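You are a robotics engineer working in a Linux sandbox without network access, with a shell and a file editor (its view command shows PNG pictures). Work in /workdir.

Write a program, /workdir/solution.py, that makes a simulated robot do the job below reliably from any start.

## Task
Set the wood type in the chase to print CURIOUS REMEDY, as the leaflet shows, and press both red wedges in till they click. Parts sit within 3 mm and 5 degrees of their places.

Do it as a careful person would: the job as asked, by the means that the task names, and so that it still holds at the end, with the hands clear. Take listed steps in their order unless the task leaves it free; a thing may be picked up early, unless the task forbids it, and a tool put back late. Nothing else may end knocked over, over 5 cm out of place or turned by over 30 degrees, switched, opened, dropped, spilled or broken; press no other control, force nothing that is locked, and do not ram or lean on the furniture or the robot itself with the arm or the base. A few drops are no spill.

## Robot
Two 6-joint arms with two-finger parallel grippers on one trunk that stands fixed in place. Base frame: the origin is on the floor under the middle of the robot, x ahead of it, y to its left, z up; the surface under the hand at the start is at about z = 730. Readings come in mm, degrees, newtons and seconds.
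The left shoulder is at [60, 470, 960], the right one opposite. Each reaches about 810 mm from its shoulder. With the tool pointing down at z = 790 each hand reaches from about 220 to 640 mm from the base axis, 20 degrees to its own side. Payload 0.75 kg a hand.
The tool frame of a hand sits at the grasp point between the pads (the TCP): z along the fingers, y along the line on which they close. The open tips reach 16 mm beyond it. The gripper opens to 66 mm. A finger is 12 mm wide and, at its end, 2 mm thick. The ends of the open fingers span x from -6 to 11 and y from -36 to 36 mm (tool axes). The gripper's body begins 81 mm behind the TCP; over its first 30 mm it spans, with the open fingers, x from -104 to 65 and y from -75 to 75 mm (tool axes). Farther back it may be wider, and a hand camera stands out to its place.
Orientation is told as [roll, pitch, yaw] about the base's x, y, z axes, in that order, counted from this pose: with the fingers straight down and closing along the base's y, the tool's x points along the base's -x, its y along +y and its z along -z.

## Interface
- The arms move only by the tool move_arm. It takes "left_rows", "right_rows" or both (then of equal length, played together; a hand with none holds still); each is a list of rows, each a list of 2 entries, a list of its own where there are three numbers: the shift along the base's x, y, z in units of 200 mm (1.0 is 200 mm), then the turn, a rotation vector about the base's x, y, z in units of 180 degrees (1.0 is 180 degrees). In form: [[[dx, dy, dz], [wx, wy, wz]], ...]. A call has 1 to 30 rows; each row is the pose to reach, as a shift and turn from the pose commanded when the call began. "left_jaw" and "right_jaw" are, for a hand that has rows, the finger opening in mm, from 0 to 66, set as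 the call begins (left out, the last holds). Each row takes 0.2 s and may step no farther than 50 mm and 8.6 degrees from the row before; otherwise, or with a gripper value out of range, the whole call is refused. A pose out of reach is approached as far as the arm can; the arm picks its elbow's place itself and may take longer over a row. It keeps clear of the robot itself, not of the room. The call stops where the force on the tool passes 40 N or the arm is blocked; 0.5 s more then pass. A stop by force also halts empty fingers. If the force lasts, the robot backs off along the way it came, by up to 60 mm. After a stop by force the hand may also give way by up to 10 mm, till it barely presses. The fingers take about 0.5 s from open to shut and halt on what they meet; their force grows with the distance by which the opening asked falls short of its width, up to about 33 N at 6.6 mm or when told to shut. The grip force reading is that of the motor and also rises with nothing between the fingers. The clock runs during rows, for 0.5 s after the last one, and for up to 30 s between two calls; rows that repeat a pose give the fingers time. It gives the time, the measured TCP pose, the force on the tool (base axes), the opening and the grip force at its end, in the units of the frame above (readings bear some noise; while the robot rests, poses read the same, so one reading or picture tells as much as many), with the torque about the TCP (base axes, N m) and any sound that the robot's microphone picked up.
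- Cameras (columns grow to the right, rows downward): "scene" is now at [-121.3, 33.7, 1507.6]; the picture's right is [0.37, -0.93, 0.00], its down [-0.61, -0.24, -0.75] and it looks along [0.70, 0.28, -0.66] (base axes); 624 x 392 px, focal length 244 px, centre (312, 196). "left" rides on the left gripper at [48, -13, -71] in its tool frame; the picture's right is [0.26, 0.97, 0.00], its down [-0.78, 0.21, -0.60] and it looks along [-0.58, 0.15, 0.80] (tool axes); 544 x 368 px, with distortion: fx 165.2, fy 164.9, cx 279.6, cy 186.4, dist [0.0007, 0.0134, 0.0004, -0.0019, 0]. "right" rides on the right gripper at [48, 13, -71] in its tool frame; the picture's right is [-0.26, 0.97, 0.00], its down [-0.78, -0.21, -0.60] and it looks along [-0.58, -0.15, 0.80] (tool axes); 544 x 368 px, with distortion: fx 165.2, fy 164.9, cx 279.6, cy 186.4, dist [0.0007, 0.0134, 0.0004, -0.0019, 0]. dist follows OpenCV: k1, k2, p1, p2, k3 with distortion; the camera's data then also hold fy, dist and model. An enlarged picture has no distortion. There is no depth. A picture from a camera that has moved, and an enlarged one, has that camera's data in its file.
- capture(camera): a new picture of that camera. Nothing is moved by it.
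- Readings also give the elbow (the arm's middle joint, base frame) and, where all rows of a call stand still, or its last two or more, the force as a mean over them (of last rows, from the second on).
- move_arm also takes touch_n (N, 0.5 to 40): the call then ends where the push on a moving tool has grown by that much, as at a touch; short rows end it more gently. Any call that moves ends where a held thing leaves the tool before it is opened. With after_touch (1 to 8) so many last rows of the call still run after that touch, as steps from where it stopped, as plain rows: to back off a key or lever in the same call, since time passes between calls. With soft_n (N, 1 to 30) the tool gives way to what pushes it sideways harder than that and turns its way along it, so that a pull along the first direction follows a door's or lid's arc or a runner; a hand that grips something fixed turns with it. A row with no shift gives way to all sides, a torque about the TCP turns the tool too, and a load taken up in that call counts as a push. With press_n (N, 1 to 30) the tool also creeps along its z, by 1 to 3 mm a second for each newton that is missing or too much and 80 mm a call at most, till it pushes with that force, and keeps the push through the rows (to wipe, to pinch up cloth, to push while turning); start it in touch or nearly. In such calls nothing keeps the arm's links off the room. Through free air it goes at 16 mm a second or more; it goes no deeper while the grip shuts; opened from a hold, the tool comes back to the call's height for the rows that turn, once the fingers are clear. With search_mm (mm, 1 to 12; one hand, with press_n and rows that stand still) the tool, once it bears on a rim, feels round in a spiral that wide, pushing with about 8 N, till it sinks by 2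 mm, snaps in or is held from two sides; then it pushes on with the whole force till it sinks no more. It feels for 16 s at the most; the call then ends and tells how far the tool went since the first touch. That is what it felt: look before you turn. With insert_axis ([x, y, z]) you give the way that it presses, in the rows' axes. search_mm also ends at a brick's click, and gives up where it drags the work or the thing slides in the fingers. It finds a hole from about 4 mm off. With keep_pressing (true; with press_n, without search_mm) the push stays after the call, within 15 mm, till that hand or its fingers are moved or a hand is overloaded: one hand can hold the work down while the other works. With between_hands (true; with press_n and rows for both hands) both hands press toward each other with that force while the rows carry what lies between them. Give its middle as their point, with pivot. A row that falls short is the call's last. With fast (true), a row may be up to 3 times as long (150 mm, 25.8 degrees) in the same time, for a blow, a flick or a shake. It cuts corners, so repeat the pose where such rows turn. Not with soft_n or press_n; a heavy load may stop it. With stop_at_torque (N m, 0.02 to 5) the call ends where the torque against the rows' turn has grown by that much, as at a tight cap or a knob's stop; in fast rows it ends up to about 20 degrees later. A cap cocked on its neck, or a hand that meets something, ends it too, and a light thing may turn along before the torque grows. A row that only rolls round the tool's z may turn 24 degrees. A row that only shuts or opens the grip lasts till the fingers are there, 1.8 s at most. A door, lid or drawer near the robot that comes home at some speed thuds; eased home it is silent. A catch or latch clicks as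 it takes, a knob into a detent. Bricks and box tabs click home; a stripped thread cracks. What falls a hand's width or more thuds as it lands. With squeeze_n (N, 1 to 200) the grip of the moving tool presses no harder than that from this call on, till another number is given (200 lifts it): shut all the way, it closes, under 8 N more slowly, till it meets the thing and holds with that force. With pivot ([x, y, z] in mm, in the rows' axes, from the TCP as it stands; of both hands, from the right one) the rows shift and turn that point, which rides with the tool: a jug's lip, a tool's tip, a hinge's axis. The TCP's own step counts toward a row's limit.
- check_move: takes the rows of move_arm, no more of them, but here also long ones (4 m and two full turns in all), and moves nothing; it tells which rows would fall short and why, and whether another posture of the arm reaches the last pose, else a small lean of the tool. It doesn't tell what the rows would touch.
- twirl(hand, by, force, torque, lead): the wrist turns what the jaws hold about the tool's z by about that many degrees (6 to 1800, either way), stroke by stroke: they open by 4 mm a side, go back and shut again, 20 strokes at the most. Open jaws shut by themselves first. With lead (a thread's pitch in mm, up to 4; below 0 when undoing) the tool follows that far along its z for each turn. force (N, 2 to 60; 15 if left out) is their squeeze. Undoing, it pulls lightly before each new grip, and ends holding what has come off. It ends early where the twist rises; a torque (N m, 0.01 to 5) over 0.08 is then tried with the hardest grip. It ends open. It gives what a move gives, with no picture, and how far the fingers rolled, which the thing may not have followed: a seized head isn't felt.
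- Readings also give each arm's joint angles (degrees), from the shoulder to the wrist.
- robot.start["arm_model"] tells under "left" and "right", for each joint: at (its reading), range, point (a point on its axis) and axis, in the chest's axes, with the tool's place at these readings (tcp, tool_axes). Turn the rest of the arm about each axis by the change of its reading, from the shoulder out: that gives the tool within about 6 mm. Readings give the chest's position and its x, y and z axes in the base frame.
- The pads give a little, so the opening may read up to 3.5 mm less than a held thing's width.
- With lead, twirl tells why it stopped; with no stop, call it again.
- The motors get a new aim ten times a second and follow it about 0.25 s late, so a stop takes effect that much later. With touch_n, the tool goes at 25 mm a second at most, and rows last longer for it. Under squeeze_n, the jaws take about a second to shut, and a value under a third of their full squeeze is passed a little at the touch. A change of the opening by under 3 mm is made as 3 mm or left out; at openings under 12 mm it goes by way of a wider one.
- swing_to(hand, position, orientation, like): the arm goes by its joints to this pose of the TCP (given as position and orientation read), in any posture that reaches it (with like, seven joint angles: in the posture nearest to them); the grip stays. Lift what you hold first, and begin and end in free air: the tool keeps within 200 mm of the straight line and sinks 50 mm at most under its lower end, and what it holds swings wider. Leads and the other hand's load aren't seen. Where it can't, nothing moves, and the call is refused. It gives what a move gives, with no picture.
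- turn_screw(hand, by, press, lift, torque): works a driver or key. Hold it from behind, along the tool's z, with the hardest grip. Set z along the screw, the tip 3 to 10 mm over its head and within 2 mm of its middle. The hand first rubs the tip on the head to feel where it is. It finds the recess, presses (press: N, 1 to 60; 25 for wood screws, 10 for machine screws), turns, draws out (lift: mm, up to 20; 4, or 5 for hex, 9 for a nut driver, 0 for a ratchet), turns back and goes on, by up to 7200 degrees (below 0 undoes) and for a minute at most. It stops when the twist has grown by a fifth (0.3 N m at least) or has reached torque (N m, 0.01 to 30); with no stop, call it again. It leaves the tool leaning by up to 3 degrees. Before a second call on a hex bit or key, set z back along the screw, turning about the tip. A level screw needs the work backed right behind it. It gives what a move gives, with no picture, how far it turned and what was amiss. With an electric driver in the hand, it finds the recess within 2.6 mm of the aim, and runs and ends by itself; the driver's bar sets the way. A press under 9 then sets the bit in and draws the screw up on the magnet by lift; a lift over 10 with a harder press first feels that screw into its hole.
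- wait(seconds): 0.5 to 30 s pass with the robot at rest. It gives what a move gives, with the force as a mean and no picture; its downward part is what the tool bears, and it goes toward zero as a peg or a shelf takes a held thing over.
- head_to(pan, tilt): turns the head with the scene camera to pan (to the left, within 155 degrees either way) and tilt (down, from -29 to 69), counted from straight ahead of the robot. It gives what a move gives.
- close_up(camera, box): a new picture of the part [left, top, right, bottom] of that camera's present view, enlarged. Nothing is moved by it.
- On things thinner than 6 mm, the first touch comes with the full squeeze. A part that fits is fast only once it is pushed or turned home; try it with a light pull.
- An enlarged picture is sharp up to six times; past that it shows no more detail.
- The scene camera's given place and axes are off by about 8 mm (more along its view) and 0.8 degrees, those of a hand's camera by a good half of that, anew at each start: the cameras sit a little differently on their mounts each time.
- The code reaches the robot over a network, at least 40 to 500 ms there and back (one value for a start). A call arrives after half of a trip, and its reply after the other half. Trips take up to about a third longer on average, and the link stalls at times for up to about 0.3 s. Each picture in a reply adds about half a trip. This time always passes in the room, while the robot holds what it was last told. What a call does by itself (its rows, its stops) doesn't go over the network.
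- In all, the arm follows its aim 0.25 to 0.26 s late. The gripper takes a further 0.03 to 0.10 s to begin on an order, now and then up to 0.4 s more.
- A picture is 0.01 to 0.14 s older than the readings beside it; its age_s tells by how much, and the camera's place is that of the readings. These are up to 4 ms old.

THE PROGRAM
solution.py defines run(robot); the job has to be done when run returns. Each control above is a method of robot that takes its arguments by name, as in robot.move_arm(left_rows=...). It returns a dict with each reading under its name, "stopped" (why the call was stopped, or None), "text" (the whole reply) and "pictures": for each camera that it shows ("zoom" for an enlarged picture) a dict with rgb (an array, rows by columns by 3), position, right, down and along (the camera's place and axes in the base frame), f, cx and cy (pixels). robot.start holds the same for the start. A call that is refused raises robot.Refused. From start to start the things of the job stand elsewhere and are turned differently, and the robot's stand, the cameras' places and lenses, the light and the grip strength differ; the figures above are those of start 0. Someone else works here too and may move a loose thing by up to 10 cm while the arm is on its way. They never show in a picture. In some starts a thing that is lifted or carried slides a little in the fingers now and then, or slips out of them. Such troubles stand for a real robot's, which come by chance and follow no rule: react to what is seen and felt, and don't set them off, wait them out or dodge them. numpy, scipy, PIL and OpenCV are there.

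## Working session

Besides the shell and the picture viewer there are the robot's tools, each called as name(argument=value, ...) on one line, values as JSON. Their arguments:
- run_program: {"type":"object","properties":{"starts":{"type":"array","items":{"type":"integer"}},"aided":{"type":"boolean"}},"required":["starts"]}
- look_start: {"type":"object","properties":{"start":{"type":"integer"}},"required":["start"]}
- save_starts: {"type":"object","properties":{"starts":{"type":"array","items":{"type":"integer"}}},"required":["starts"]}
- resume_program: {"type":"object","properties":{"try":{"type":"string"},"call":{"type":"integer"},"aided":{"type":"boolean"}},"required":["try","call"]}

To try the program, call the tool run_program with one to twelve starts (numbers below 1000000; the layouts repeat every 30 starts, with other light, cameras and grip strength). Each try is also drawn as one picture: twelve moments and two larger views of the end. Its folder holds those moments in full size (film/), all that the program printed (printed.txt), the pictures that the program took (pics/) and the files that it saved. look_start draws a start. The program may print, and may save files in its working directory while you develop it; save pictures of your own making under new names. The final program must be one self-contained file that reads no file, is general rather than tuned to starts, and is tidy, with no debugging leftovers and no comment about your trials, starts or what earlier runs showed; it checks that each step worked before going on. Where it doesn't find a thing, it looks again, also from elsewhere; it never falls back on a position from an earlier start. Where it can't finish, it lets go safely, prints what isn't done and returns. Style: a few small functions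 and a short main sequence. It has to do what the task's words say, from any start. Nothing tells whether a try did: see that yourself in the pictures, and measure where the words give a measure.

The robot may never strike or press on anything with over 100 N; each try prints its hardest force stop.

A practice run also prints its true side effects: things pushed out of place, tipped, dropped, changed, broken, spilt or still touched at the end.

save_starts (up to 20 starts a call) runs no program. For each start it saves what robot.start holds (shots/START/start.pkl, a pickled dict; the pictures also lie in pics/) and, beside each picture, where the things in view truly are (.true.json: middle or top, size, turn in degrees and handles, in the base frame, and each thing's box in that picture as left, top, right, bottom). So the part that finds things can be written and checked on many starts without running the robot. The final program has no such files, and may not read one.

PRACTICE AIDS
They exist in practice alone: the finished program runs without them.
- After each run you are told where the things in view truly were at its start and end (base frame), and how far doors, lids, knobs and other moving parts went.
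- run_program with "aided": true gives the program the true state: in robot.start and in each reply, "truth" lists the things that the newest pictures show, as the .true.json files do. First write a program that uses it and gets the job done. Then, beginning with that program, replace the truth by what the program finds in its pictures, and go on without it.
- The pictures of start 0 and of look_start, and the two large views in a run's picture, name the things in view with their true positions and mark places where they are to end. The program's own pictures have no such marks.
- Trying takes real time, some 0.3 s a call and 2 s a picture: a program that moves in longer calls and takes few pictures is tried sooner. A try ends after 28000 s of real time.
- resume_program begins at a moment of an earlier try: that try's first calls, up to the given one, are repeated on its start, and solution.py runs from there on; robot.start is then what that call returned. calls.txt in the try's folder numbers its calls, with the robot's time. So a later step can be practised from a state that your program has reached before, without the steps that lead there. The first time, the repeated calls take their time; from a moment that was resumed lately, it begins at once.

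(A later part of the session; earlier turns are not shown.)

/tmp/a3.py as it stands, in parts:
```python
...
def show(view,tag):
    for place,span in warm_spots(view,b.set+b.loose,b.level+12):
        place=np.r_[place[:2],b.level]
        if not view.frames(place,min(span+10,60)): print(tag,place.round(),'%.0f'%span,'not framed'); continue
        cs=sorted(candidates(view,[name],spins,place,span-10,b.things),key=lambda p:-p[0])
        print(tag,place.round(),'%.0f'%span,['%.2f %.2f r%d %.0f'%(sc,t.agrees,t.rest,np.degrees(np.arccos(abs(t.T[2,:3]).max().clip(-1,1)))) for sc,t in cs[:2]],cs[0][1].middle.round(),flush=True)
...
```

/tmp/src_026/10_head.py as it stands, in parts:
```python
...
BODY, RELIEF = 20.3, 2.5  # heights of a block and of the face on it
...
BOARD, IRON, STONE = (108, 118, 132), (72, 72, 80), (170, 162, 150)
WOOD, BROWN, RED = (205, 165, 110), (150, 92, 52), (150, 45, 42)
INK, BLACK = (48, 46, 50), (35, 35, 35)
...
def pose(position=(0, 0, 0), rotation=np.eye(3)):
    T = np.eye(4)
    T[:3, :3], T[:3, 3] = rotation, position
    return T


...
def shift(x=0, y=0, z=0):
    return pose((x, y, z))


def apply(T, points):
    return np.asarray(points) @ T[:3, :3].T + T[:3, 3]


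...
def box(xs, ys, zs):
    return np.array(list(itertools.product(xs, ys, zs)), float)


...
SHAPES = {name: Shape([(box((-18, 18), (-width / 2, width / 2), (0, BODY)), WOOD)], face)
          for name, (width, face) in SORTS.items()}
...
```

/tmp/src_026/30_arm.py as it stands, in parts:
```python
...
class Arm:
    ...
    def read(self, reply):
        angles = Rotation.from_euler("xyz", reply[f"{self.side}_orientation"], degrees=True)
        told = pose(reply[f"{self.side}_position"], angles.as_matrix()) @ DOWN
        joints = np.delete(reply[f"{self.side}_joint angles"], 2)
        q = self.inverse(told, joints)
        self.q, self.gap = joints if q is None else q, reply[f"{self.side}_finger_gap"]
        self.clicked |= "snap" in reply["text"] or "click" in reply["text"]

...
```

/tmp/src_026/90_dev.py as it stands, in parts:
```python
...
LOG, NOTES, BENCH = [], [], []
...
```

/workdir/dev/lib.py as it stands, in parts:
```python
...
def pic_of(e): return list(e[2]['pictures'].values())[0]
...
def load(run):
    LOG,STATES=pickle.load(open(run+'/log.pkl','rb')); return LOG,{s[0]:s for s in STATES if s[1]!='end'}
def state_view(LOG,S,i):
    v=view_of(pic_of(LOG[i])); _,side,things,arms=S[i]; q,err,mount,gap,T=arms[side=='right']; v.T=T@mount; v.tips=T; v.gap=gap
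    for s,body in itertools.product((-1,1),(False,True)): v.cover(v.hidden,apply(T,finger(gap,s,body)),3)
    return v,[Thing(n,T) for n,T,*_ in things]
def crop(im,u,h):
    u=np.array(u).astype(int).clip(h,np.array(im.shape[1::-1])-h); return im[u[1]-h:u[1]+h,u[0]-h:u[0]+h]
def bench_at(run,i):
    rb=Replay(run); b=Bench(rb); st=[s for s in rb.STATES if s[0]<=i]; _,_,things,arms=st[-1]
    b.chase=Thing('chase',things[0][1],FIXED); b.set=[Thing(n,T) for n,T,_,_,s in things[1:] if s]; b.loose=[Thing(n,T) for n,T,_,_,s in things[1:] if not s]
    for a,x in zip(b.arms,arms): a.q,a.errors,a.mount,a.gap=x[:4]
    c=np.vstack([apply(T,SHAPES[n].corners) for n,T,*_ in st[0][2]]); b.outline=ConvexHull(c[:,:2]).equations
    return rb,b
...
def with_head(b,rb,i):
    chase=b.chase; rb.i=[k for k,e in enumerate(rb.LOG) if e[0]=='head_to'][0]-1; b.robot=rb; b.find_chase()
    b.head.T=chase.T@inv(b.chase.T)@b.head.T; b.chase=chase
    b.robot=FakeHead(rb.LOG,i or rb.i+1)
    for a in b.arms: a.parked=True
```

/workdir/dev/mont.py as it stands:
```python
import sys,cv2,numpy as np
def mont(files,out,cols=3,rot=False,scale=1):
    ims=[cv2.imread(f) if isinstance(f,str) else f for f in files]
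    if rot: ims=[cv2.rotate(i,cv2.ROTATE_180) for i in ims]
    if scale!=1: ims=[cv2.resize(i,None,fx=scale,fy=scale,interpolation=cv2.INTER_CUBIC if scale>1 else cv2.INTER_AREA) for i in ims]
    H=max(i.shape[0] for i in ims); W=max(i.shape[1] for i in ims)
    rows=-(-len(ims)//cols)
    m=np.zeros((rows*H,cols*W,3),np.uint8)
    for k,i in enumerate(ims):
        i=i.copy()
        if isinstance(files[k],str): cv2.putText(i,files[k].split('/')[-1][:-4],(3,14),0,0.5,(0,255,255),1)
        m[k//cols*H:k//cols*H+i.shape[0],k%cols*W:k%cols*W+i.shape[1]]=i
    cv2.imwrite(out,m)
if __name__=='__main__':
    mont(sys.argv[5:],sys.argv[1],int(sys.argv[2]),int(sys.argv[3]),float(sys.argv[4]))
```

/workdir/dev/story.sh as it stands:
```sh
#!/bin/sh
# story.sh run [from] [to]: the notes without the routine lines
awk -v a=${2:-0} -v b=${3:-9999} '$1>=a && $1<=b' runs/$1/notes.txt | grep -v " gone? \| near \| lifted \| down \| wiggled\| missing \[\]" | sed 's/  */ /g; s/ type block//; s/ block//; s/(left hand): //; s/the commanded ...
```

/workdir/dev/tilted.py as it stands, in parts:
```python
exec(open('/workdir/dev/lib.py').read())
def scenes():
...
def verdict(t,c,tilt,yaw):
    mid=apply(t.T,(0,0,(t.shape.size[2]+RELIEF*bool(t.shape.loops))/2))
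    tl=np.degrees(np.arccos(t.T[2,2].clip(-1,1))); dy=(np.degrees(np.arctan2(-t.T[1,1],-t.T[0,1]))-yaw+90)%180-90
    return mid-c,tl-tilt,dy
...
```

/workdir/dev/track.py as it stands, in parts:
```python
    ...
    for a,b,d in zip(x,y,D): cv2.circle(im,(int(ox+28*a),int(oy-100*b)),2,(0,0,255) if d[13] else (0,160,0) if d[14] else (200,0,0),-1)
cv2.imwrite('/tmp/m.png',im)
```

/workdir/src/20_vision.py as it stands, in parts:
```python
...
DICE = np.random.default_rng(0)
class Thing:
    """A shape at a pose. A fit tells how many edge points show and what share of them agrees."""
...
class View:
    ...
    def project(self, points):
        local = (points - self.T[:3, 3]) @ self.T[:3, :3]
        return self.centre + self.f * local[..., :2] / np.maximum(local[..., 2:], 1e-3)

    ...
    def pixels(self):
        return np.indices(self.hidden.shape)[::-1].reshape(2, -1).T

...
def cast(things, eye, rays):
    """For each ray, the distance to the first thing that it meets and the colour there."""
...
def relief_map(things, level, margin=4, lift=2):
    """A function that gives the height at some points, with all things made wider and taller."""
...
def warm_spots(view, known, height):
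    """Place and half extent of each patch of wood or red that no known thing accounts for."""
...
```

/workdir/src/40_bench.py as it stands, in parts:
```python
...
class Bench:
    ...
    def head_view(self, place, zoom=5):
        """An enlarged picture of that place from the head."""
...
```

```bash
cd /workdir && cat > dev/views.py <<'EOF'
# views.py run name i j k ... : hand pictures at those calls, with the named part's model drawn as it was thought to lie after each
exec(open('/workdir/dev/lib.py').read())
run,name=sys.argv[1],sys.argv[2]; LOG,S=load('runs/'+run); ims=[]
for i in map(int,sys.argv[3:]):
    if i in S and S[i][1]!='head':
        v,things=state_view(LOG,S,i); j=min([k for k in S if k>i],default=i)
        im=v.image.clip(0,255).astype('u1')[:,:,::-1].copy()
        for n,T,_,_,isset in S[i][2]:
            if n==name and not isset:
                t=Thing(n,T)
                for u,ink in zip(v.project(apply(T,t.shape.surface)),t.shape.inked): cv2.circle(im,tuple(np.clip(u,-9999,9999).astype(int)),0,(255,0,255) if ink else (0,255,0),-1)
    else: im=cv2.resize(pic_of(LOG[i])['rgb'][:,:,::-1],(544,371))
    cv2.putText(im,str(i),(5,20),0,.7,(0,255,255),2); ims.append(im)
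mont(ims,'/tmp/m.png',3)
EOF
python3 dev/views.py 027_start44 U 198 200 202 208 211 214
```

```text
(no output)
```

View /tmp/m.png

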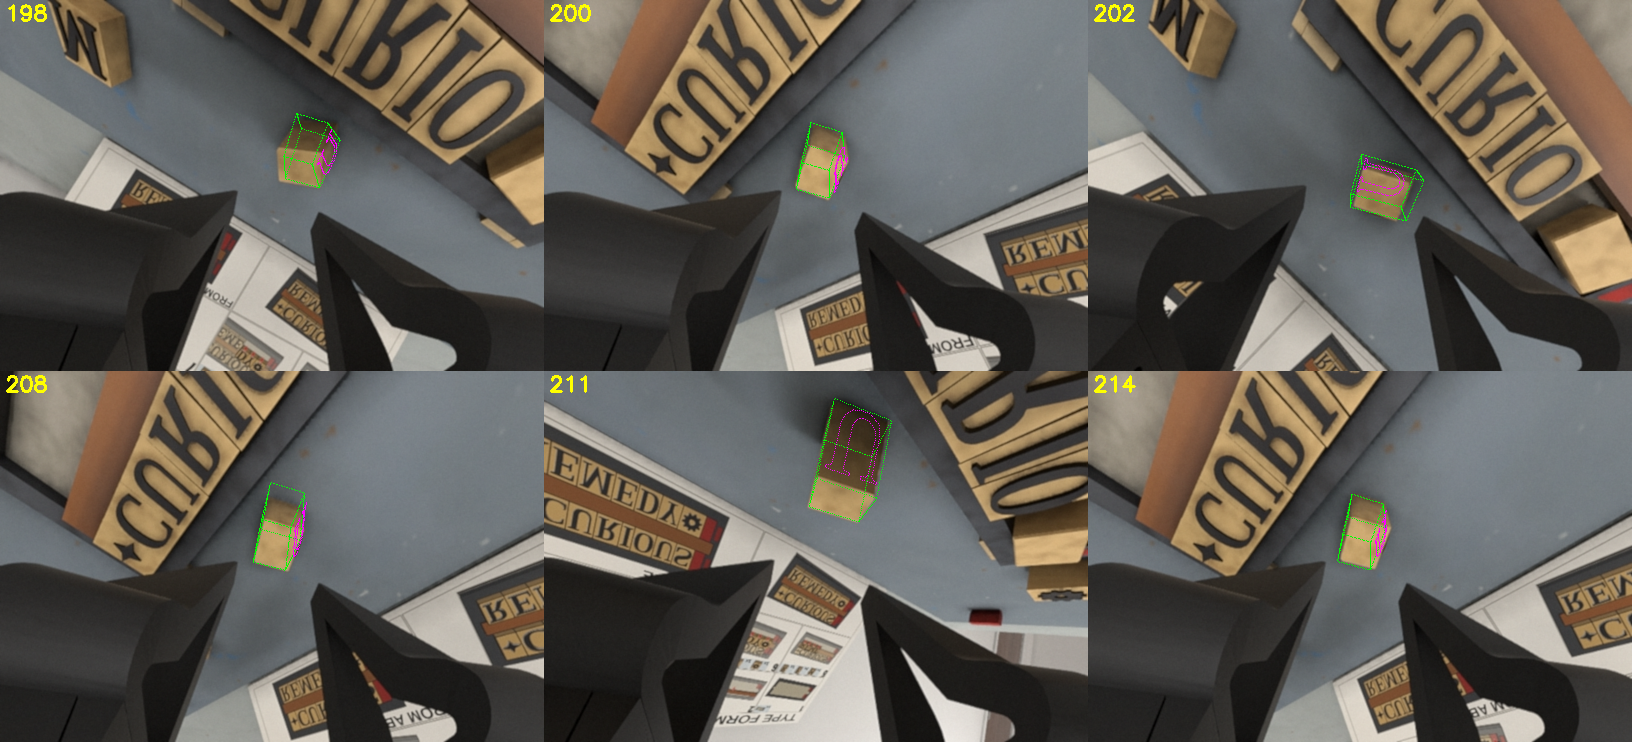

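```bash
cd /workdir && dev/story.sh 027_start45 262 | grep -v " grip \| home " | head -70; echo; dev/story.sh 027_start49 246 | grep -v " grip \| home " | head -24
```

```text
 262 find E 154 0.95
 268 DROP E [-5. 32.1 38.9]
 268 MISHAP dropped on purpose
 286 survey [('E', 0, [521.0, -123.0, 751.0], 0, 0.0), ('E', 1, [437.0, 125.0, 778.0], 116, 0.3)]
 286 truth [('letter e', (461.0, 133.0, 765.0), 125), ('letter e block', (528.0, -117.0, 753.0), 0)]
 286 LEG E right 3.82 [ 520.8 -122.8 740.5] -> [440. 0. 740.5] [-0. 0.2 -1. ]
 289 find E 151 0.95
 294 put [-0.9 -1.1 -3. -0.6 0.5 0.4]
 296 stands [-1. -0.3 0. 0. -0. 0.3] 0.94
 296 LEG E left 0.56 [439. -0.3 740.5] -> [461.1 118.8 746.4] [ 0. -0.2 -1. ]
 301 find E 157 0.98
 316 MISHAP the E sits askew in the fingers
 318 put [-0. -1.2 1. -0.2 -0.6 -0.4]
 337 survey [('E', 0, [460.0, 26.0, 751.0], 0, 0.28), ('E', 5, [457.0, 129.0, 767.0], 105, 0.57)]
 337 truth [('letter e', (465.0, 32.0, 753.0), 0), ('letter e block', (471.0, 130.0, 759.0), 180)]
 337 LEG E left 0.47 [459.7 26.2 740.5] -> [461.1 118.8 746.4] [ 0. -0.2 -1. ]
 340 find E 162 0.96
 356 MISHAP the left arm was stopped: stopped in row 22 the force on the tool passed its limit at 40 N (the readings are from after the stop); 
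 378 survey [('E', 3, [444.0, 120.0, 779.0], 162, 0.91), ('E', 2, [452.0, 129.0, 768.0], 107, 0.46)]
 378 truth [('letter e', (289.0, 582.0, 1028.0), 8), ('letter e block', (466.0, 130.0, 759.0), 180)]
 378 LEG E left 29.01 [441.9 121.9 788.6] -> [440. 350. 763.3] [ 0.2 -0.2 -1. ]
 380 find E 71 0.45
 380 again E 0.78 1.05 0.48 5 [ -2.9 3.9 2.9 124.5 159.8 140.6]
 380 LEG E left 5.66 [440.1 127.1 792.5] -> [440. 25. 740.5] [ 0.9 0.4 -0.2]
 384 find E 69 0.01
 384 again E 0.29 0.33 0.10 4 [ 29.4 46.4 -21.7 -96.5 -69.5 67.1]
 384 MISHAP the E is not where it was
 402 survey [('E', 2, [452.0, 129.0, 768.0], 107, 0.29), ('E', 0, [280.0, 571.0, 751.0], 0, 0.84)]
 402 truth [('letter e', (287.0, 582.0, 742.0), 0), ('letter e block', (466.0, 130.0, 759.0), 180)]
 402 LEG E left 1.66 [280. 570.9 740.5] -> [461.1 118.8 746.4] [-0. -0. -1.]
 405 MISHAP the left hand's picture does not fit
 413 survey [('E', 2, [452.0, 129.0, 768.0], 107, 0.0), ('E', 0, [280.0, 571.0, 751.0], 0, 0.06)]
 413 truth [('letter e', (287.0, 582.0, 742.0), 0), ('letter e block', (466.0, 130.0, 759.0), 180)]
 413 LEG E left 1.66 [280. 570.9 740.5] -> [461.1 118.8 746.4] [-0. -0. -1.]
 416 MISHAP the left hand's picture does not fit
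 424 survey [('E', 2, [452.0, 129.0, 768.0], 107, 0.0), ('E', 0, [280.0, 571.0, 751.0], 0, 0.06)]
 424 truth [('letter e', (287.0, 582.0, 742.0), 0), ('letter e block', (466.0, 130.0, 759.0), 180)]
 424 LEG E left 1.66 [280. 570.9 740.5] -> [461.1 118.8 746.4] [-0. -0. -1.]
 427 MISHAP the left hand's picture does not fit
 435 survey [('E', 2, [452.0, 129.0, 768.0], 107, 0.0), ('E', 0, [280.0, 571.0, 751.0], 0, 0.06)]
 435 truth [('letter e', (287.0, 582.0, 742.0), 0), ('letter e block', (466.0, 130.0, 759.0), 180)]
 435 LEG E left 1.66 [280. 570.9 740.5] -> [461.1 118.8 746.4] [-0. -0. -1.]
 438 MISHAP the left hand's picture does not fit
 446 survey [('E', 2, [452.0, 129.0, 768.0], 107, 0.0), ('E', 0, [280.0, 571.0, 751.0], 0, 0.06)]
 446 truth [('letter e', (287.0, 582.0, 742.0), 0), ('letter e block', (466.0, 130.0, 759.0), 180)]
 446 LEG E left 1.66 [280. 570.9 740.5] -> [461.1 118.8 746.4] [-0. -0. -1.]
 449 MISHAP the left hand's picture does not fit
 449 END the left hand's picture does not fit

 246 DROP E [-1.5 9.8 35.1]
 246 MISHAP dropped on purpose
 263 survey []
 263 truth [('letter e', (466.0, 124.0, 759.0), 0), ('letter e block', (467.0, 191.0, 763.0), 18)]
 263 missing ['E']
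 281 MISHAP no E was found within reach
 297 survey []
 297 truth [('letter e', (466.0, 124.0, 759.0), 0), ('letter e block', (467.0, 191.0, 763.0), 18)]
 297 missing ['E']
 314 MISHAP no E was found within reach
 330 survey []
 330 truth [('letter e', (466.0, 124.0, 759.0), 0), ('letter e block', (467.0, 191.0, 763.0), 18)]
 330 missing ['E']
 347 MISHAP no E was found within reach
 363 survey []
 363 truth [('letter e', (466.0, 124.0, 759.0), 0), ('letter e block', (467.0, 191.0, 763.0), 18)]
 363 missing ['E']
 380 MISHAP no E was found within reach
 396 survey []
 396 truth [('letter e', (466.0, 124.0, 759.0), 0), ('letter e block', (467.0, 191.0, 763.0), 18)]
 396 missing ['E']
 413 MISHAP no E was found within reach
 413 END no E was found within reach
```

```bash
cd /workdir && dev/story.sh 027_start52 81 | grep -v " grip \| home " | head -24; echo; dev/story.sh 027_start53 63 | grep -v " grip \| home " | head -22; echo; dev/story.sh 027_start55 182 | grep -v " grip \| home " | head -24
```

```text
 81 DROP R [ 4.6 34.6 39. ]
 81 MISHAP dropped on purpose
 99 survey [('R', 0, [524.0, -58.0, 752.0], 0, 0.0), ('R', 1, [526.0, 208.0, 767.0], 80, 0.46)]
 99 truth [('letter r', (528.0, -51.0, 753.0), 0), ('letter r block', (530.0, 216.0, 767.0), 82)]
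 99 LEG R right 4.57 [524.1 -58. 741.5] -> [440. 25. 741.5] [ 0. 0.3 -0.9]
 102 find R 151 0.95
 107 put [ 1.3 0.2 2. -0.3 0.1 0.2]
 109 stands [ 2.2 0.3 0. 0. -0. 0.8] 0.95
 109 LEG R left 0.57 [442.2 25.3 741.5] -> [519.6 164.5 747.4] [ 0. -0.1 -1. ]
 114 find R 151 0.97
 122 left [ 0.2 -0.2 0.7 -0.1 -0.4 0.2] 0.88 True
 122 LEG I left 0.85 [602.9 424.3 741.5] -> [519.7 184.5 747.4] [ 0. 0. -1.]
 125 find I 94 0.90
 145 left [-1.1 -5.2 -1.7 2.7 -3. -0.4] 0.38 True
 145 LEG O left 0.96 [525.2 490.4 741.5] -> [519.7 204.5 747.4] [ 0. 0. -1.]
 147 find O 127 0.91
 172 put [-0.3 0.8 -0.6 -0. 0.2 -0.8]
 181 survey [('R', 0, [501.0, 197.0, 781.0], 2, 0.62)]
 181 truth [('letter r', (523.0, 171.0, 759.0), 0), ('letter r block', (524.0, 211.0, 759.0), 0)]
 181 LEG O left 0.78 [599.7 200.8 741.5] -> [519.7 204.5 747.4] [-0. -0.3 -1. ]
 184 find O 139 0.92
 211 put [ 0.8 0.9 -1.1 0.1 -0.7 -0.2]
 219 survey [('R', 0, [501.0, 197.0, 781.0], 2, 0.1)]
 219 truth [('letter r', (524.0, 170.0, 759.0), 0), ('letter r block', (525.0, 210.0, 759.0), 0)]

 63 DROP star [ 1.9 7. 38.1]
 63 MISHAP dropped on purpose
 81 survey [('star', 1, [505.0, 98.0, 763.0], 93, 0.78)]
 81 truth [('star', (522.0, 103.0, 763.0), 93)]
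 81 LEG star left 13.81 [499.5 106.4 763. ] -> [607.2 282.2 750.3] [ 0.1 0. -1. ]
 84 find star 58 0.45
 84 again star 0.81 1.00 0.45 1 [ -1.6 -5.2 7.8 9.3 -59.4 -3.3]
 84 LEG star left 10.80 [497.9 101.2 770.8] -> [580. 239.8 750.3] [ 0.2 -0. -1. ]
 86 find star 66 0.03
 86 again star 0.60 0.87 0.44 1 [ 3.3 3.7 -2.6 4.8 22.4 -1.8]
 86 LEG star left 10.93 [501.3 104.9 768.2] -> [580. 289.9 750.3] [ 0.1 -0.1 -1. ]
 89 find star 60 0.12
 89 again star 0.55 0.95 0.41 3 [ 3.5 -5.6 7.8 125.7 103.2 2.3]
 89 LEG star left 20.41 [504.7 99.3 776. ] -> [580. 325. 763.1] [-0. -0.2 -1. ]
 91 find star 61 0.38
 91 again star 0.94 0.97 0.41 1 [ -6.4 7.3 -11.6 -122.8 -91.2 27.3]
 91 LEG star left 11.07 [498.4 106.6 764.4] -> [580. 289.9 750.3] [-0.1 -0.3 -1. ]
 93 find star 71 0.35
 93 again star 0.91 0.98 0.41 3 [ 8. -6.5 10.2 92.6 -204.6 -219.4]
 93 LEG star left 20.09 [506.4 100.1 774.6] -> [580. 225. 763.1] [-0.1 -0.3 -1. ]
 95 find star 70 0.30
 95 again star 0.91 1.08 0.58 1 [ -6.4 6.2 -12.6 76.3 -218.9 -205.5]

 182 DROP U [-1.8 17.6 38.9]
 182 MISHAP dropped on purpose
 200 survey [('U', 4, [516.0, 238.0, 763.0], 90, 0.53)]
 200 truth [('letter u', (522.0, 238.0, 766.0), 93), ('letter u block', (523.0, 145.0, 759.0), 0)]
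 200 LEG U left 9.65 [513.8 248.3 762.7] -> [600. 289.9 756.1] [-0. -0. -1.]
 202 find U 49 0.22
 202 again U 0.68 0.85 0.30 5 [ 6.9 -16. 16.8 226.9 3.4 -188.8]
 202 LEG U left 10.45 [520.7 232.3 779.5] -> [580. 239.8 761.1] [ 0.2 -0.3 -0.9]
 205 find U 27 0.19
 205 again U 0.44 0.83 0.24 5 [ -5.7 8.5 -3. 6.3 -25.3 -131.8]
 205 LEG U left 10.50 [515. 240.8 776.5] -> [580. 239.8 761.1] [-0. -0.4 -0.9]
 208 find U 73 0.03
 208 again U 0.29 0.81 0.21 4 [ 2.5 16.7 -9.2 208.2 -134.7 -88.3]
 208 LEG U left 9.62 [517.5 257.5 767.2] -> [600. 289.9 756.1] [ 0.4 -0. -0.9]
 210 find U 47 0.00
 210 again U 0.48 0.87 0.51 1 [ 0.1 -27.5 -2.8 -303.9 -61.4 -44.1]
 210 LEG U left 9.58 [517.6 229.9 764.4] -> [600. 264.9 756.1] [-0. -0.2 -1. ]
 212 find U 42 0.21
 212 again U 0.69 0.87 0.23 2 [ 6.9 8.9 12.1 22.7 -196.6 21.2]
 212 LEG U left 10.44 [524.5 238.8 776.6] -> [580. 239.8 761.1] [ 0.4 -0.1 -0.9]
 214 find U 73 0.00
 214 again U -0.06 1.02 0.53 4 [ -7.1 -8.3 -8.4 41.2 -158.2 20.5]
 214 LEG U left 9.59 [517.5 230.5 768.2] -> [600. 264.9 756.1] [ 0.4 -0. -0.9]
 216 find U 48 0.19
```

```bash
cd /workdir && python3 dev/views.py 027_start53 star 84 86 89 && mv /tmp/m.png /tmp/m1.png && python3 dev/views.py 027_start55 U 202 205 210 && mv /tmp/m.png /tmp/m2.png && python3 -c "
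import cv2,numpy as np
cv2.imwrite('/tmp/m.png',np.vstack([cv2.imread('/tmp/m1.png'),cv2.imread('/tmp/m2.png')]))"; sed -n '357,362p' runs/027_start45/calls.txt | cut -c1-250
```

```text
357 977.6 s move_arm
358 978.5 s swing_to
359 983.7 s move_arm
360 985.0 s move_arm
361 985.2 s close_up
362 985.5 s close_up
```

View /tmp/m.png

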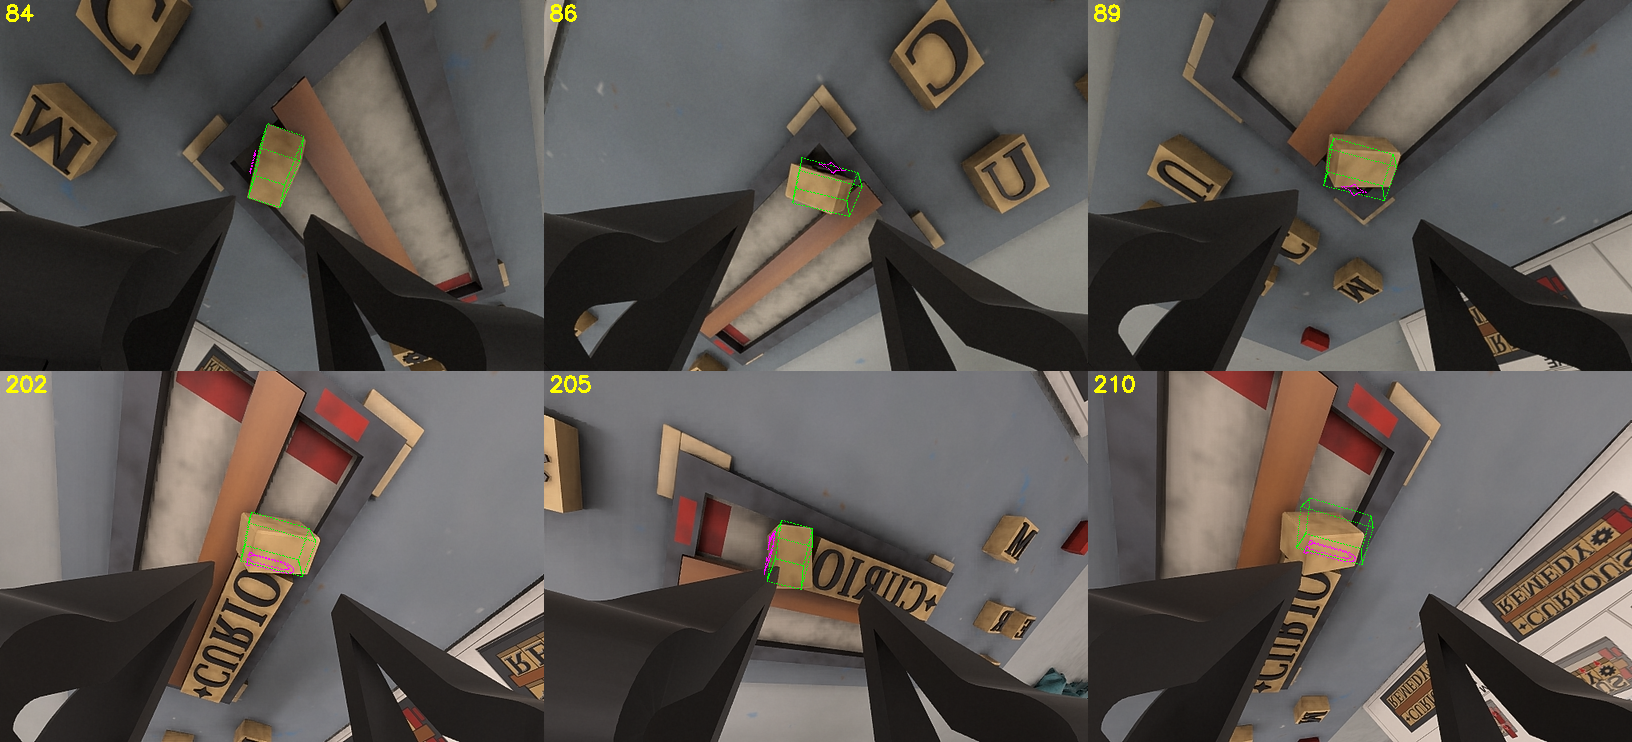

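```bash
cd /workdir && dev/story.sh 027_start45 340 357; cat > /tmp/a7.py <<'EOF'
exec(open('/workdir/dev/lib.py').read())
LOG,S=load('runs/027_start45')
for i in range(352,361):
    if LOG[i][0]!='close_up': print(i,LOG[i][0],LOG[i][2]['left_finger_gap'],LOG[i][2]['left_position'],LOG[i][2]['left_orientation'],LOG[i][2]['stopped'] and LOG[i][2]['stopped'][:40])
rb,b=bench_at('runs/027_start45',356); arm=b.arms[0]
st=S[max(k for k in S if k<=356)]; print(st[0],[(n,T[:3,3]) for n,T,*_ in st[2] if n=='E'])
t=max([t for t in b.loose if t.name=='E'],key=lambda t:t.T[2,3]); print(inv(t.T)@arm.T)
run='runs/027_start49'; rb,b=bench_at(run,263); with_head(b,rb,246); v=b.head_view(b.chase.middle)
print(warm_spots(v,b.set+b.loose,b.level+12)); cv2.imwrite('/tmp/m.png',cv2.resize(crop(v.image[:,:,::-1],v.project(b.chase.middle),150),None,fx=2,fy=2))
EOF
python3 /tmp/a7.py
```

```text
 340 find E 162 0.96
 344 grip [ 0. 0.7 -0.5 0.4 -0.1 -0. ] 0.78
 346 home [ 6.2 -2.3 11.1 -1.6 -1.5 1.2]
 349 grip [ 0.4 3.6 -7.2 4.5 -0.2 -0.3] 0.62
 351 home [ 6.9 -0.9 7.9 -1.6 -1.1 1.2]
 354 grip [ -0.2 -6.7 -15. -1.8 -1.4 0.5] 0.79
 356 MISHAP the left arm was stopped: stopped in row 22 the force on the tool passed its limit at 40 N (the readings are from after the stop); 
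352 move_arm 35.0 [471.0, 125.6, 801.2] [2.6, -6.4, -92.5] None
353 move_arm 35.0 [461.6, 131.9, 806.3] [-1.0, -5.2, -92.3] None
355 move_arm 35.0 [463.5, 124.6, 786.3] [0.4, -6.6, -92.2] None
356 move_arm 32.0 [466.4, 120.3, 770.6] [3.0, -6.9, -92.1] stopped in row 22 (left hand): the force
357 move_arm 32.2 [463.6, 123.1, 802.4] [2.0, -6.3, -92.3] None
358 swing_to 32.2 [460.1, 125.8, 802.0] [1.1, -5.5, -92.2] None
359 move_arm 32.2 [333.6, 567.9, 1012.7] [2.9, -0.5, -10.2] None
360 move_arm 32.2 [291.0, 585.6, 1019.5] [3.6, 0.0, -1.3] None
354 [('E', array([454.99, 126.19, 783.43])), ('E', array([466.28, 129.94, 770.04]))]
[[ 0.    1.    0.    0.43]
 [ 0.99 -0.   -0.12  4.31]
 [-0.12  0.   -0.99  7.36]
 [ 0.    0.    0.    1.  ]]
[(array([462.78, 187.71, 751.47]), np.float64(17.733309942668953)), (array([464.05, 286.1 , 751.47]), np.float64(15.614178547687231)), (array([524.63, 290.35, 751.47]), np.float64(13.38595960547687)), (array([534.24,  62.12, 751.47]), np.float64(13.006133365324274))][ WARN:0@6.406] global loadsave.cpp:1063 imwrite_ Unsupported depth image for selected encoder is fallbacked to CV_8U.
```

View /tmp/m.png

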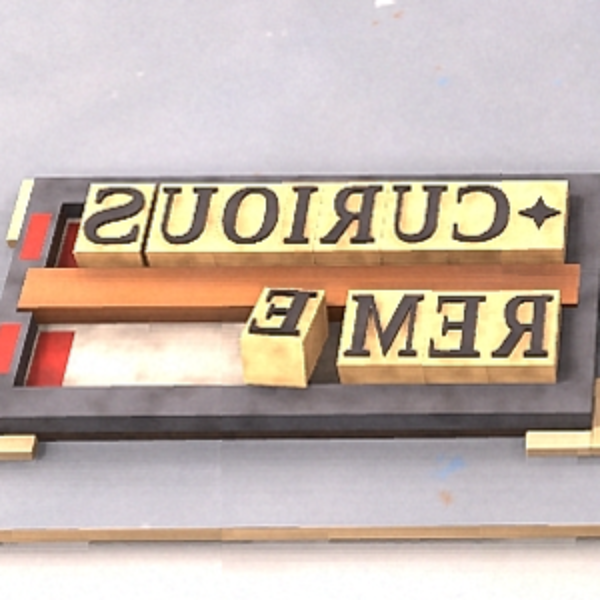

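```bash
cd /workdir && cat > dev/silh.py <<'EOF'
from scipy.ndimage import gaussian_filter
PALETTE = np.array([BOARD, WOOD, BROWN, RED])

def render(view, things):
    """For each pixel, the distance to the things and the colour that they would show."""
    eye, rays, size = view.T[:3, 3], view.rays(view.pixels()), view.hidden.shape
    depth, colours = cast(things, eye, rays)
    for thing, height in itertools.product(things, (0.3, 1)):
        if thing.shape.loops:
            T, ink = thing.T @ shift(z=height * RELIEF), 0 * view.hidden
            face = [(16 * view.project(apply(T, loop))).clip(-1e6, 1e6).astype(np.int32) for loop in thing.shape.loops]
            ink = np.flatnonzero(cv2.fillPoly(ink, face, 1, cv2.LINE_8, 4))
            reach = (apply(T, (0, 0, BODY)) - eye) @ T[:3, 2] / (rays[ink] @ T[:3, 2])
            colours[ink[(0 < reach) & (reach < depth[ink] + 1)]] = INK
    return depth.reshape(size), colours.reshape(*size, 3).astype(np.float32)

def tints(colours):
    return -np.diff(np.log(colours + 20.0))

def evidence(view, known):
    depth, drawn = render(view, known)
    expected = norm(tints(drawn)[..., None, :] - tints(PALETTE), axis=-1).argmin(-1)
    cell = lambda colours: np.moveaxis((25 * tints(colours) + 12).astype(int).clip(0, 47), -1, 0)
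    seen = cell(cv2.GaussianBlur(view.image, (0, 0), 0.7))
    counts, usual = np.zeros((2, 4, 48, 48))
    np.add.at(counts, (expected, *seen), view.hidden == 0)
    usual[(range(4), *cell(PALETTE))] = 300
    counts = gaussian_filter(counts, (0, 0.7, 0.7)) + gaussian_filter(usual, (0, 2.5, 2.5))
    odds = np.log(counts / counts.sum((1, 2), keepdims=True) + 1e-4)[:, seen[0], seen[1]]
    gain = (odds - np.take_along_axis(odds, expected[None], 0)).clip(-1.5, 1.5) / 1.5
    return depth * (view.hidden == 0), gain
EOF
cat > /tmp/a8.py <<'EOF'
exec(open('/workdir/dev/tilted.py').read()); exec(open('/workdir/dev/silh.py').read())
ims=[]
def add(v,known,c):
    t0=time.time(); d,g=evidence(v,known); print('%.1fs'%(time.time()-t0),end=' ')
    g=g[1]*(d>0); im=np.dstack([128-127*g,128+0*g,128+127*g]).astype('u1'); u=v.project(c)
    ims.append(np.vstack([crop(v.image.clip(0,255).astype('u1')[:,:,::-1],u,110),crop(im,u,110)]))
for run,name,first,hands,c in (('027_start49','E',246,(),(467,191,763)),('027_start53','star',63,(84,89),(522,103,763)),('027_start55','U',182,(202,205),(522,238,766)),('027_start52','R',81,(),(530,216,767)),('027_start44','U',90,(211,),(584,168,759)),('027_start45','E',268,(),(461,133,765)),('025_start52','star',45,(67,),(535,160,766))):
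    run='runs/'+run; rb,b=bench_at(run,first+18); with_head(b,rb,first); c=np.array(c)+b.chase.T[:3,3]-(495,190,741)
    add(b.head_view(c),[t for t in b.things if t in b.set or t is b.chase or norm(t.middle-c)>30],c)
    LOG,S=load(run)
    for i in hands:
        v,things=state_view(LOG,S,i); add(v,[t for t in things if t.name!=name or norm(t.middle-c)>22],c)
mont(ims,'/tmp/m.png',7)
EOF
python3 /tmp/a8.py
```

```text
0.3s 0.2s 0.2s 0.2s 0.3s 0.3s 0.3s 0.2s 0.3s 0.3s 0.2s 0.3s 0.2s 
```

View /tmp/m.png

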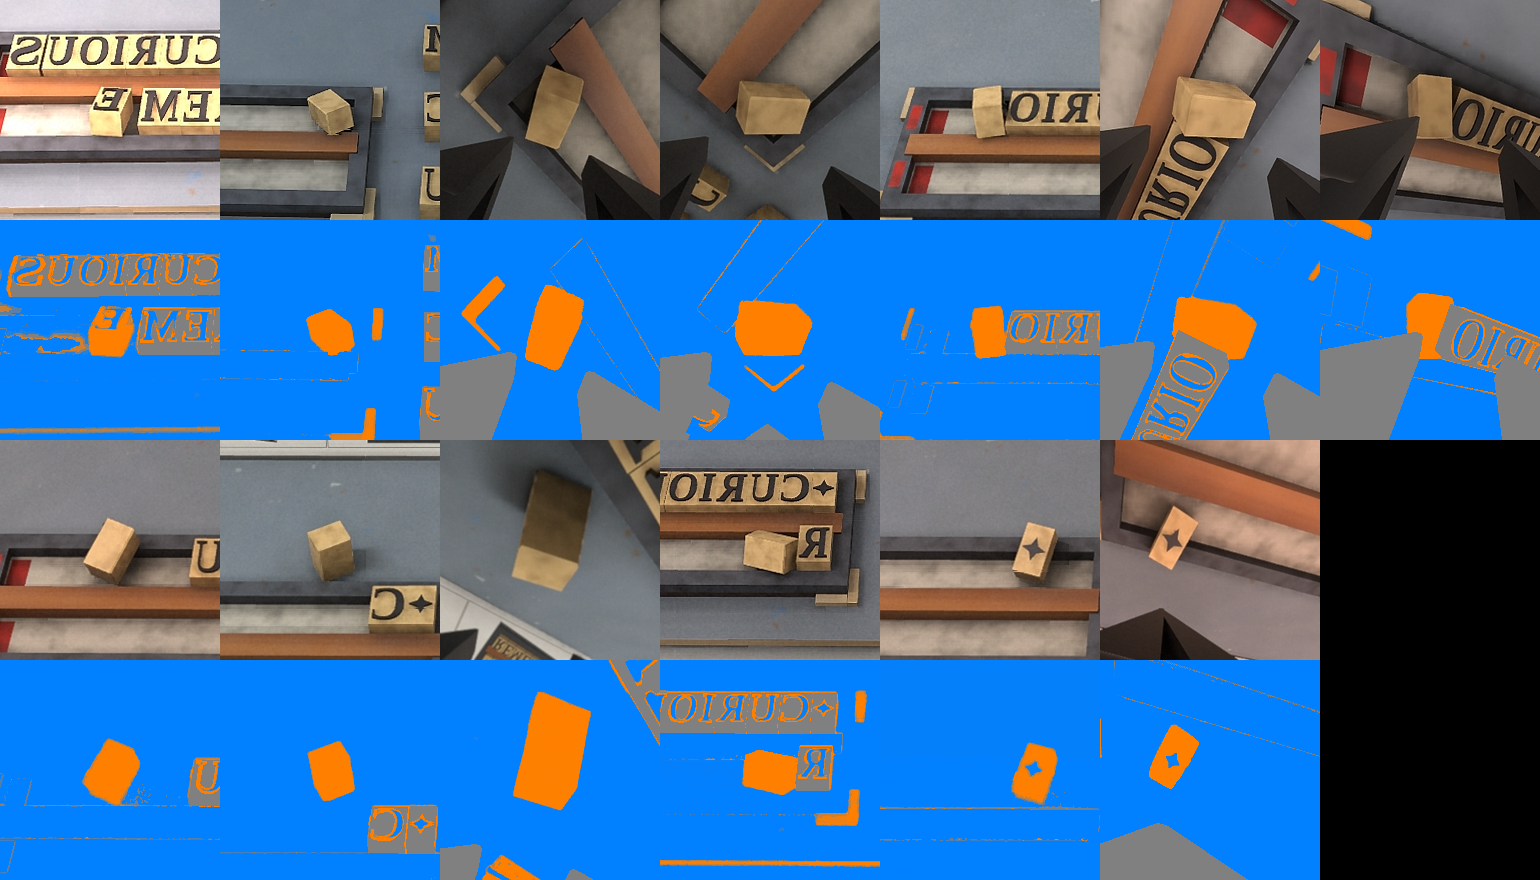

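```bash
cd /workdir && cat >> dev/silh.py <<'EOF'

def skin(shape):
    """Evenly spread points on a part, about its middle, with their normals and colours' numbers."""
    (planes, colour), step = shape.solids[0], shape.radius ** 0.5 / 1.8
    grid = box(*[size * (np.arange(0.5, count) / count - 0.5)
                 for size, count in zip(shape.size, np.round(shape.size / step))])
    gaps = (grid + (0, 0, shape.size[2] / 2)) @ planes[:, :3].T + planes[:, 3]
    rows, faces = np.nonzero((gaps > -step) & (gaps.max(1, keepdims=True) < 0))
    normals = planes[faces, :3]
    points = grid[rows] - gaps[rows, faces, None] * normals
    inked = np.array([nz > 0.9 and sum(cv2.pointPolygonTest(loop[:, :2].astype(np.float32), (x, y), False) > 0
                                       for loop in shape.loops) == 1 for (x, y, _), nz in zip(points, normals[:, 2])])
    points[inked, 2] += RELIEF
    return points, normals, ~inked * norm(PALETTE - colour, axis=1).argmin()

def locate(views, name, place, known, level, size=500, rounds=36, maps=None):
    shape, height = SHAPES[name], relief_map(known, level, -1, 0)
    points, normals, kinds = skin(shape)
    maps, turns = maps or [evidence(view, known) for view in views], Rotation.create_group("O")

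    def judge(spins, middles):
        spots, outward = np.swapaxes(spins.as_matrix()[None] @ np.array([points.T, normals.T])[:, None], 2, 3)
        spots += middles[:, None]
        gain = most = 0
        for view, (depth, odds) in zip(views, maps):
            sights = view.T[:3, 3] - spots
            reach = np.sqrt(np.einsum("npi,npi->np", sights, sights))
            u, v = np.moveaxis(view.project(spots).round().astype(int).clip(0, np.subtract(depth.shape[::-1], 1)), 2, 0)
            area = np.einsum("npi,npi->np", sights, outward).clip(0) / reach ** 3 * (reach < depth[v, u] + 1)
            area *= norm(view.T[:3, 3] - place) ** 2 / len(points)
            gain, most = gain + (area * odds[kinds, v, u]).sum(1), most + (area * abs(odds[kinds, v, u])).sum(1)
        return gain - 0.004 * abs((spots[..., 2] - height(spots)).min(1)), gain, most

    spins, middles = Rotation.random(size, DICE), np.tile(place, (size, 1))
    for scale in np.geomspace(1, 0.04, rounds):
        fresh = scale * (np.arange(size)[:, None] >= size // 10) * DICE.normal(size=(size, 6)) * DICE.uniform(0.2, 1, (size, 1))
        spins = Rotation.from_rotvec(0.6 * fresh[:, 3:] * 25 / shape.radius) * spins * turns[DICE.integers(24, size=size) * (np.arange(size) > 0.8 * size)]
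        middles = middles + 12 * fresh[:, :3]
        scores, gain, most = judge(spins, middles)
        best = np.argsort(-scores)[np.arange(size) % (size // 10)]
        spins, middles = spins[best], middles[best]
    T = pose(middles[0], spins[0].as_matrix()) @ shift(z=-shape.size[2] / 2)
    return scores[best[0]] / len(views), gain[best[0]] / (most[best[0]] + 1e-6), T
EOF
cat > /tmp/a9.py <<'EOF'
exec(open('/workdir/dev/tilted.py').read()); exec(open('/workdir/dev/silh.py').read())
print(Rotation.create_group("O").magnitude().round(1))
ims=[]
for run,name,first,hands,c,tilt in (('027_start49','E',246,(),(467,191,763),18),('027_start53','star',63,(84,86,89),(522,103,763),93),('027_start55','U',182,(202,205,210),(522,238,766),93),('027_start52','R',81,(),(530,216,767),82),('027_start44','U',90,(198,202,211),(584,168,759),90),('027_start45','E',268,(),(461,133,765),125),('025_start52','star',45,(67,),(535,160,766),27)):
    run='runs/'+run; rb,b=bench_at(run,first+18); with_head(b,rb,first); c=np.array(c)+b.chase.T[:3,3]-(495,190,741)
    views=[b.head_view(c)]; LOG,S=load(run); known=[t for t in b.things if t in b.set or t is b.chase or norm(t.middle-c)>30]
    for i in hands:
        v,things=state_view(LOG,S,i); views.append(v); known=[t for t in things if t.name!=name or norm(t.middle-c)>22]
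    for rep in range(3):
        t0=time.time(); sc,share,T=locate(views,name,c+DICE.normal(0,6,3),known,b.level); t=Thing(name,T)
        print(run[-7:],name,len(views),'%.3f %.2f'%(sc,share),verdict(t,c,tilt,0)[0],'tilt %.0f/%d'%(np.degrees(np.arccos(T[2,2])),tilt),T[:3,2],T[:3,0],'%.0fs'%(time.time()-t0),flush=True)
    for v in views:
        im=v.image.clip(0,255).astype('u1')[:,:,::-1].copy()
        for u,ink in zip(v.project(apply(T,t.shape.surface)),t.shape.inked): cv2.circle(im,tuple(u.round().astype(int)),0,(255,0,255) if ink else (0,255,0),-1)
        ims.append(cv2.resize(crop(im,v.project(c),70),None,fx=1.6,fy=1.6))
mont(ims,'/tmp/m.png',6)
EOF
timeout 570 python3 /tmp/a9.py
```

```text
[3.1 3.1 3.1 0.  2.1 2.1 2.1 2.1 2.1 2.1 2.1 2.1 1.6 1.6 1.6 1.6 1.6 1.6 3.1 3.1 3.1 3.1 3.1 3.1]
start49 E 1 0.198 0.85 [-9.36 -2.9  11.4 ] tilt 80/18 [0.95 0.25 0.17] [ 0.06  0.39 -0.92] 1s
start49 E 1 0.203 0.85 [-1.22  0.44 -0.69] tilt 165/18 [-0.26 -0.03 -0.96] [ 0.96 -0.09 -0.26] 1s
start49 E 1 0.196 0.89 [-13.59  -3.74  15.52] tilt 76/18 [0.97 0.09 0.24] [-0.18 -0.42  0.89] 1s
start53 star 4 0.237 0.98 [-0.53 -0.27  0.45] tilt 111/93 [ 0.46 -0.82 -0.35] [-0.78 -0.56  0.28] 4s
start53 star 4 0.242 0.97 [-0.48  0.07  0.89] tilt 113/93 [ 0.45 -0.81 -0.38] [-0.78 -0.56  0.27] 4s
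start53 star 4 0.266 0.98 [-0.73 -0.28  1.24] tilt 109/93 [ 0.51 -0.8  -0.33] [ 0.78  0.59 -0.22] 4s
start55 U 4 0.196 0.99 [ 0.09  0.98 -0.2 ] tilt 94/93 [ 0.17 -0.98 -0.06] [-0.92 -0.19  0.36] 4s
start55 U 4 0.217 1.00 [ 0.67  1.07 -0.05] tilt 92/93 [ 0.2  -0.98 -0.03] [ 0.87  0.19 -0.45] 4s
start55 U 4 0.194 1.00 [0.82 1.33 0.58] tilt 93/93 [ 0.18 -0.98 -0.06] [-0.87 -0.19  0.45] 4s
start52 R 1 0.256 1.00 [ 0.15  0.36 -0.25] tilt 88/82 [0.41 0.91 0.03] [-0.86  0.4  -0.32] 1s
start52 R 1 0.254 1.00 [ 0.01 -0.16 -0.12] tilt 90/82 [ 0.4   0.92 -0.  ] [-0.88  0.38 -0.29] 1s
start52 R 1 0.259 0.99 [-1.38 -2.24  0.35] tilt 133/82 [ 0.16 -0.72 -0.68] [-0.48  0.54 -0.69] 1s
start44 U 4 0.238 1.00 [ 0.92 -0.31 -0.14] tilt 91/90 [ 0.87  0.5  -0.01] [ 0.02 -0.01  1.  ] 4s
start44 U 4 0.236 0.99 [ 0.91  0.08 -0.26] tilt 92/90 [ 0.86  0.52 -0.03] [-0.04  0.01 -1.  ] 4s
start44 U 4 0.216 1.00 [ 0.68 -0.56  0.1 ] tilt 91/90 [ 0.87  0.49 -0.03] [0.02 0.01 1.  ] 4s
start45 E 1 0.284 1.00 [-9.3  -2.46 12.14] tilt 83/125 [0.98 0.14 0.12] [-0.18  0.8   0.57] 1s
start45 E 1 0.282 1.00 [-9.28 -2.41 12.16] tilt 83/125 [0.98 0.15 0.12] [ 0.19 -0.81 -0.56] 1s
start45 E 1 0.282 1.00 [-9.39 -2.43 12.39] tilt 83/125 [0.98 0.13 0.12] [-0.17  0.81  0.55] 1s
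start52 star 2 0.232 0.96 [ -1.1  -31.78   0.3 ] tilt 20/27 [-0.33  0.11  0.94] [ 0.89 -0.28  0.35] 2s
start52 star 2 0.231 0.99 [ -0.68 -31.8    0.59] tilt 26/27 [-0.43  0.11  0.9 ] [ 0.86 -0.26  0.44] 2s
start52 star 2 0.225 0.97 [ -1.21 -31.73   0.71] tilt 22/27 [-0.35  0.13  0.93] [-0.89  0.27 -0.37] 2s
```

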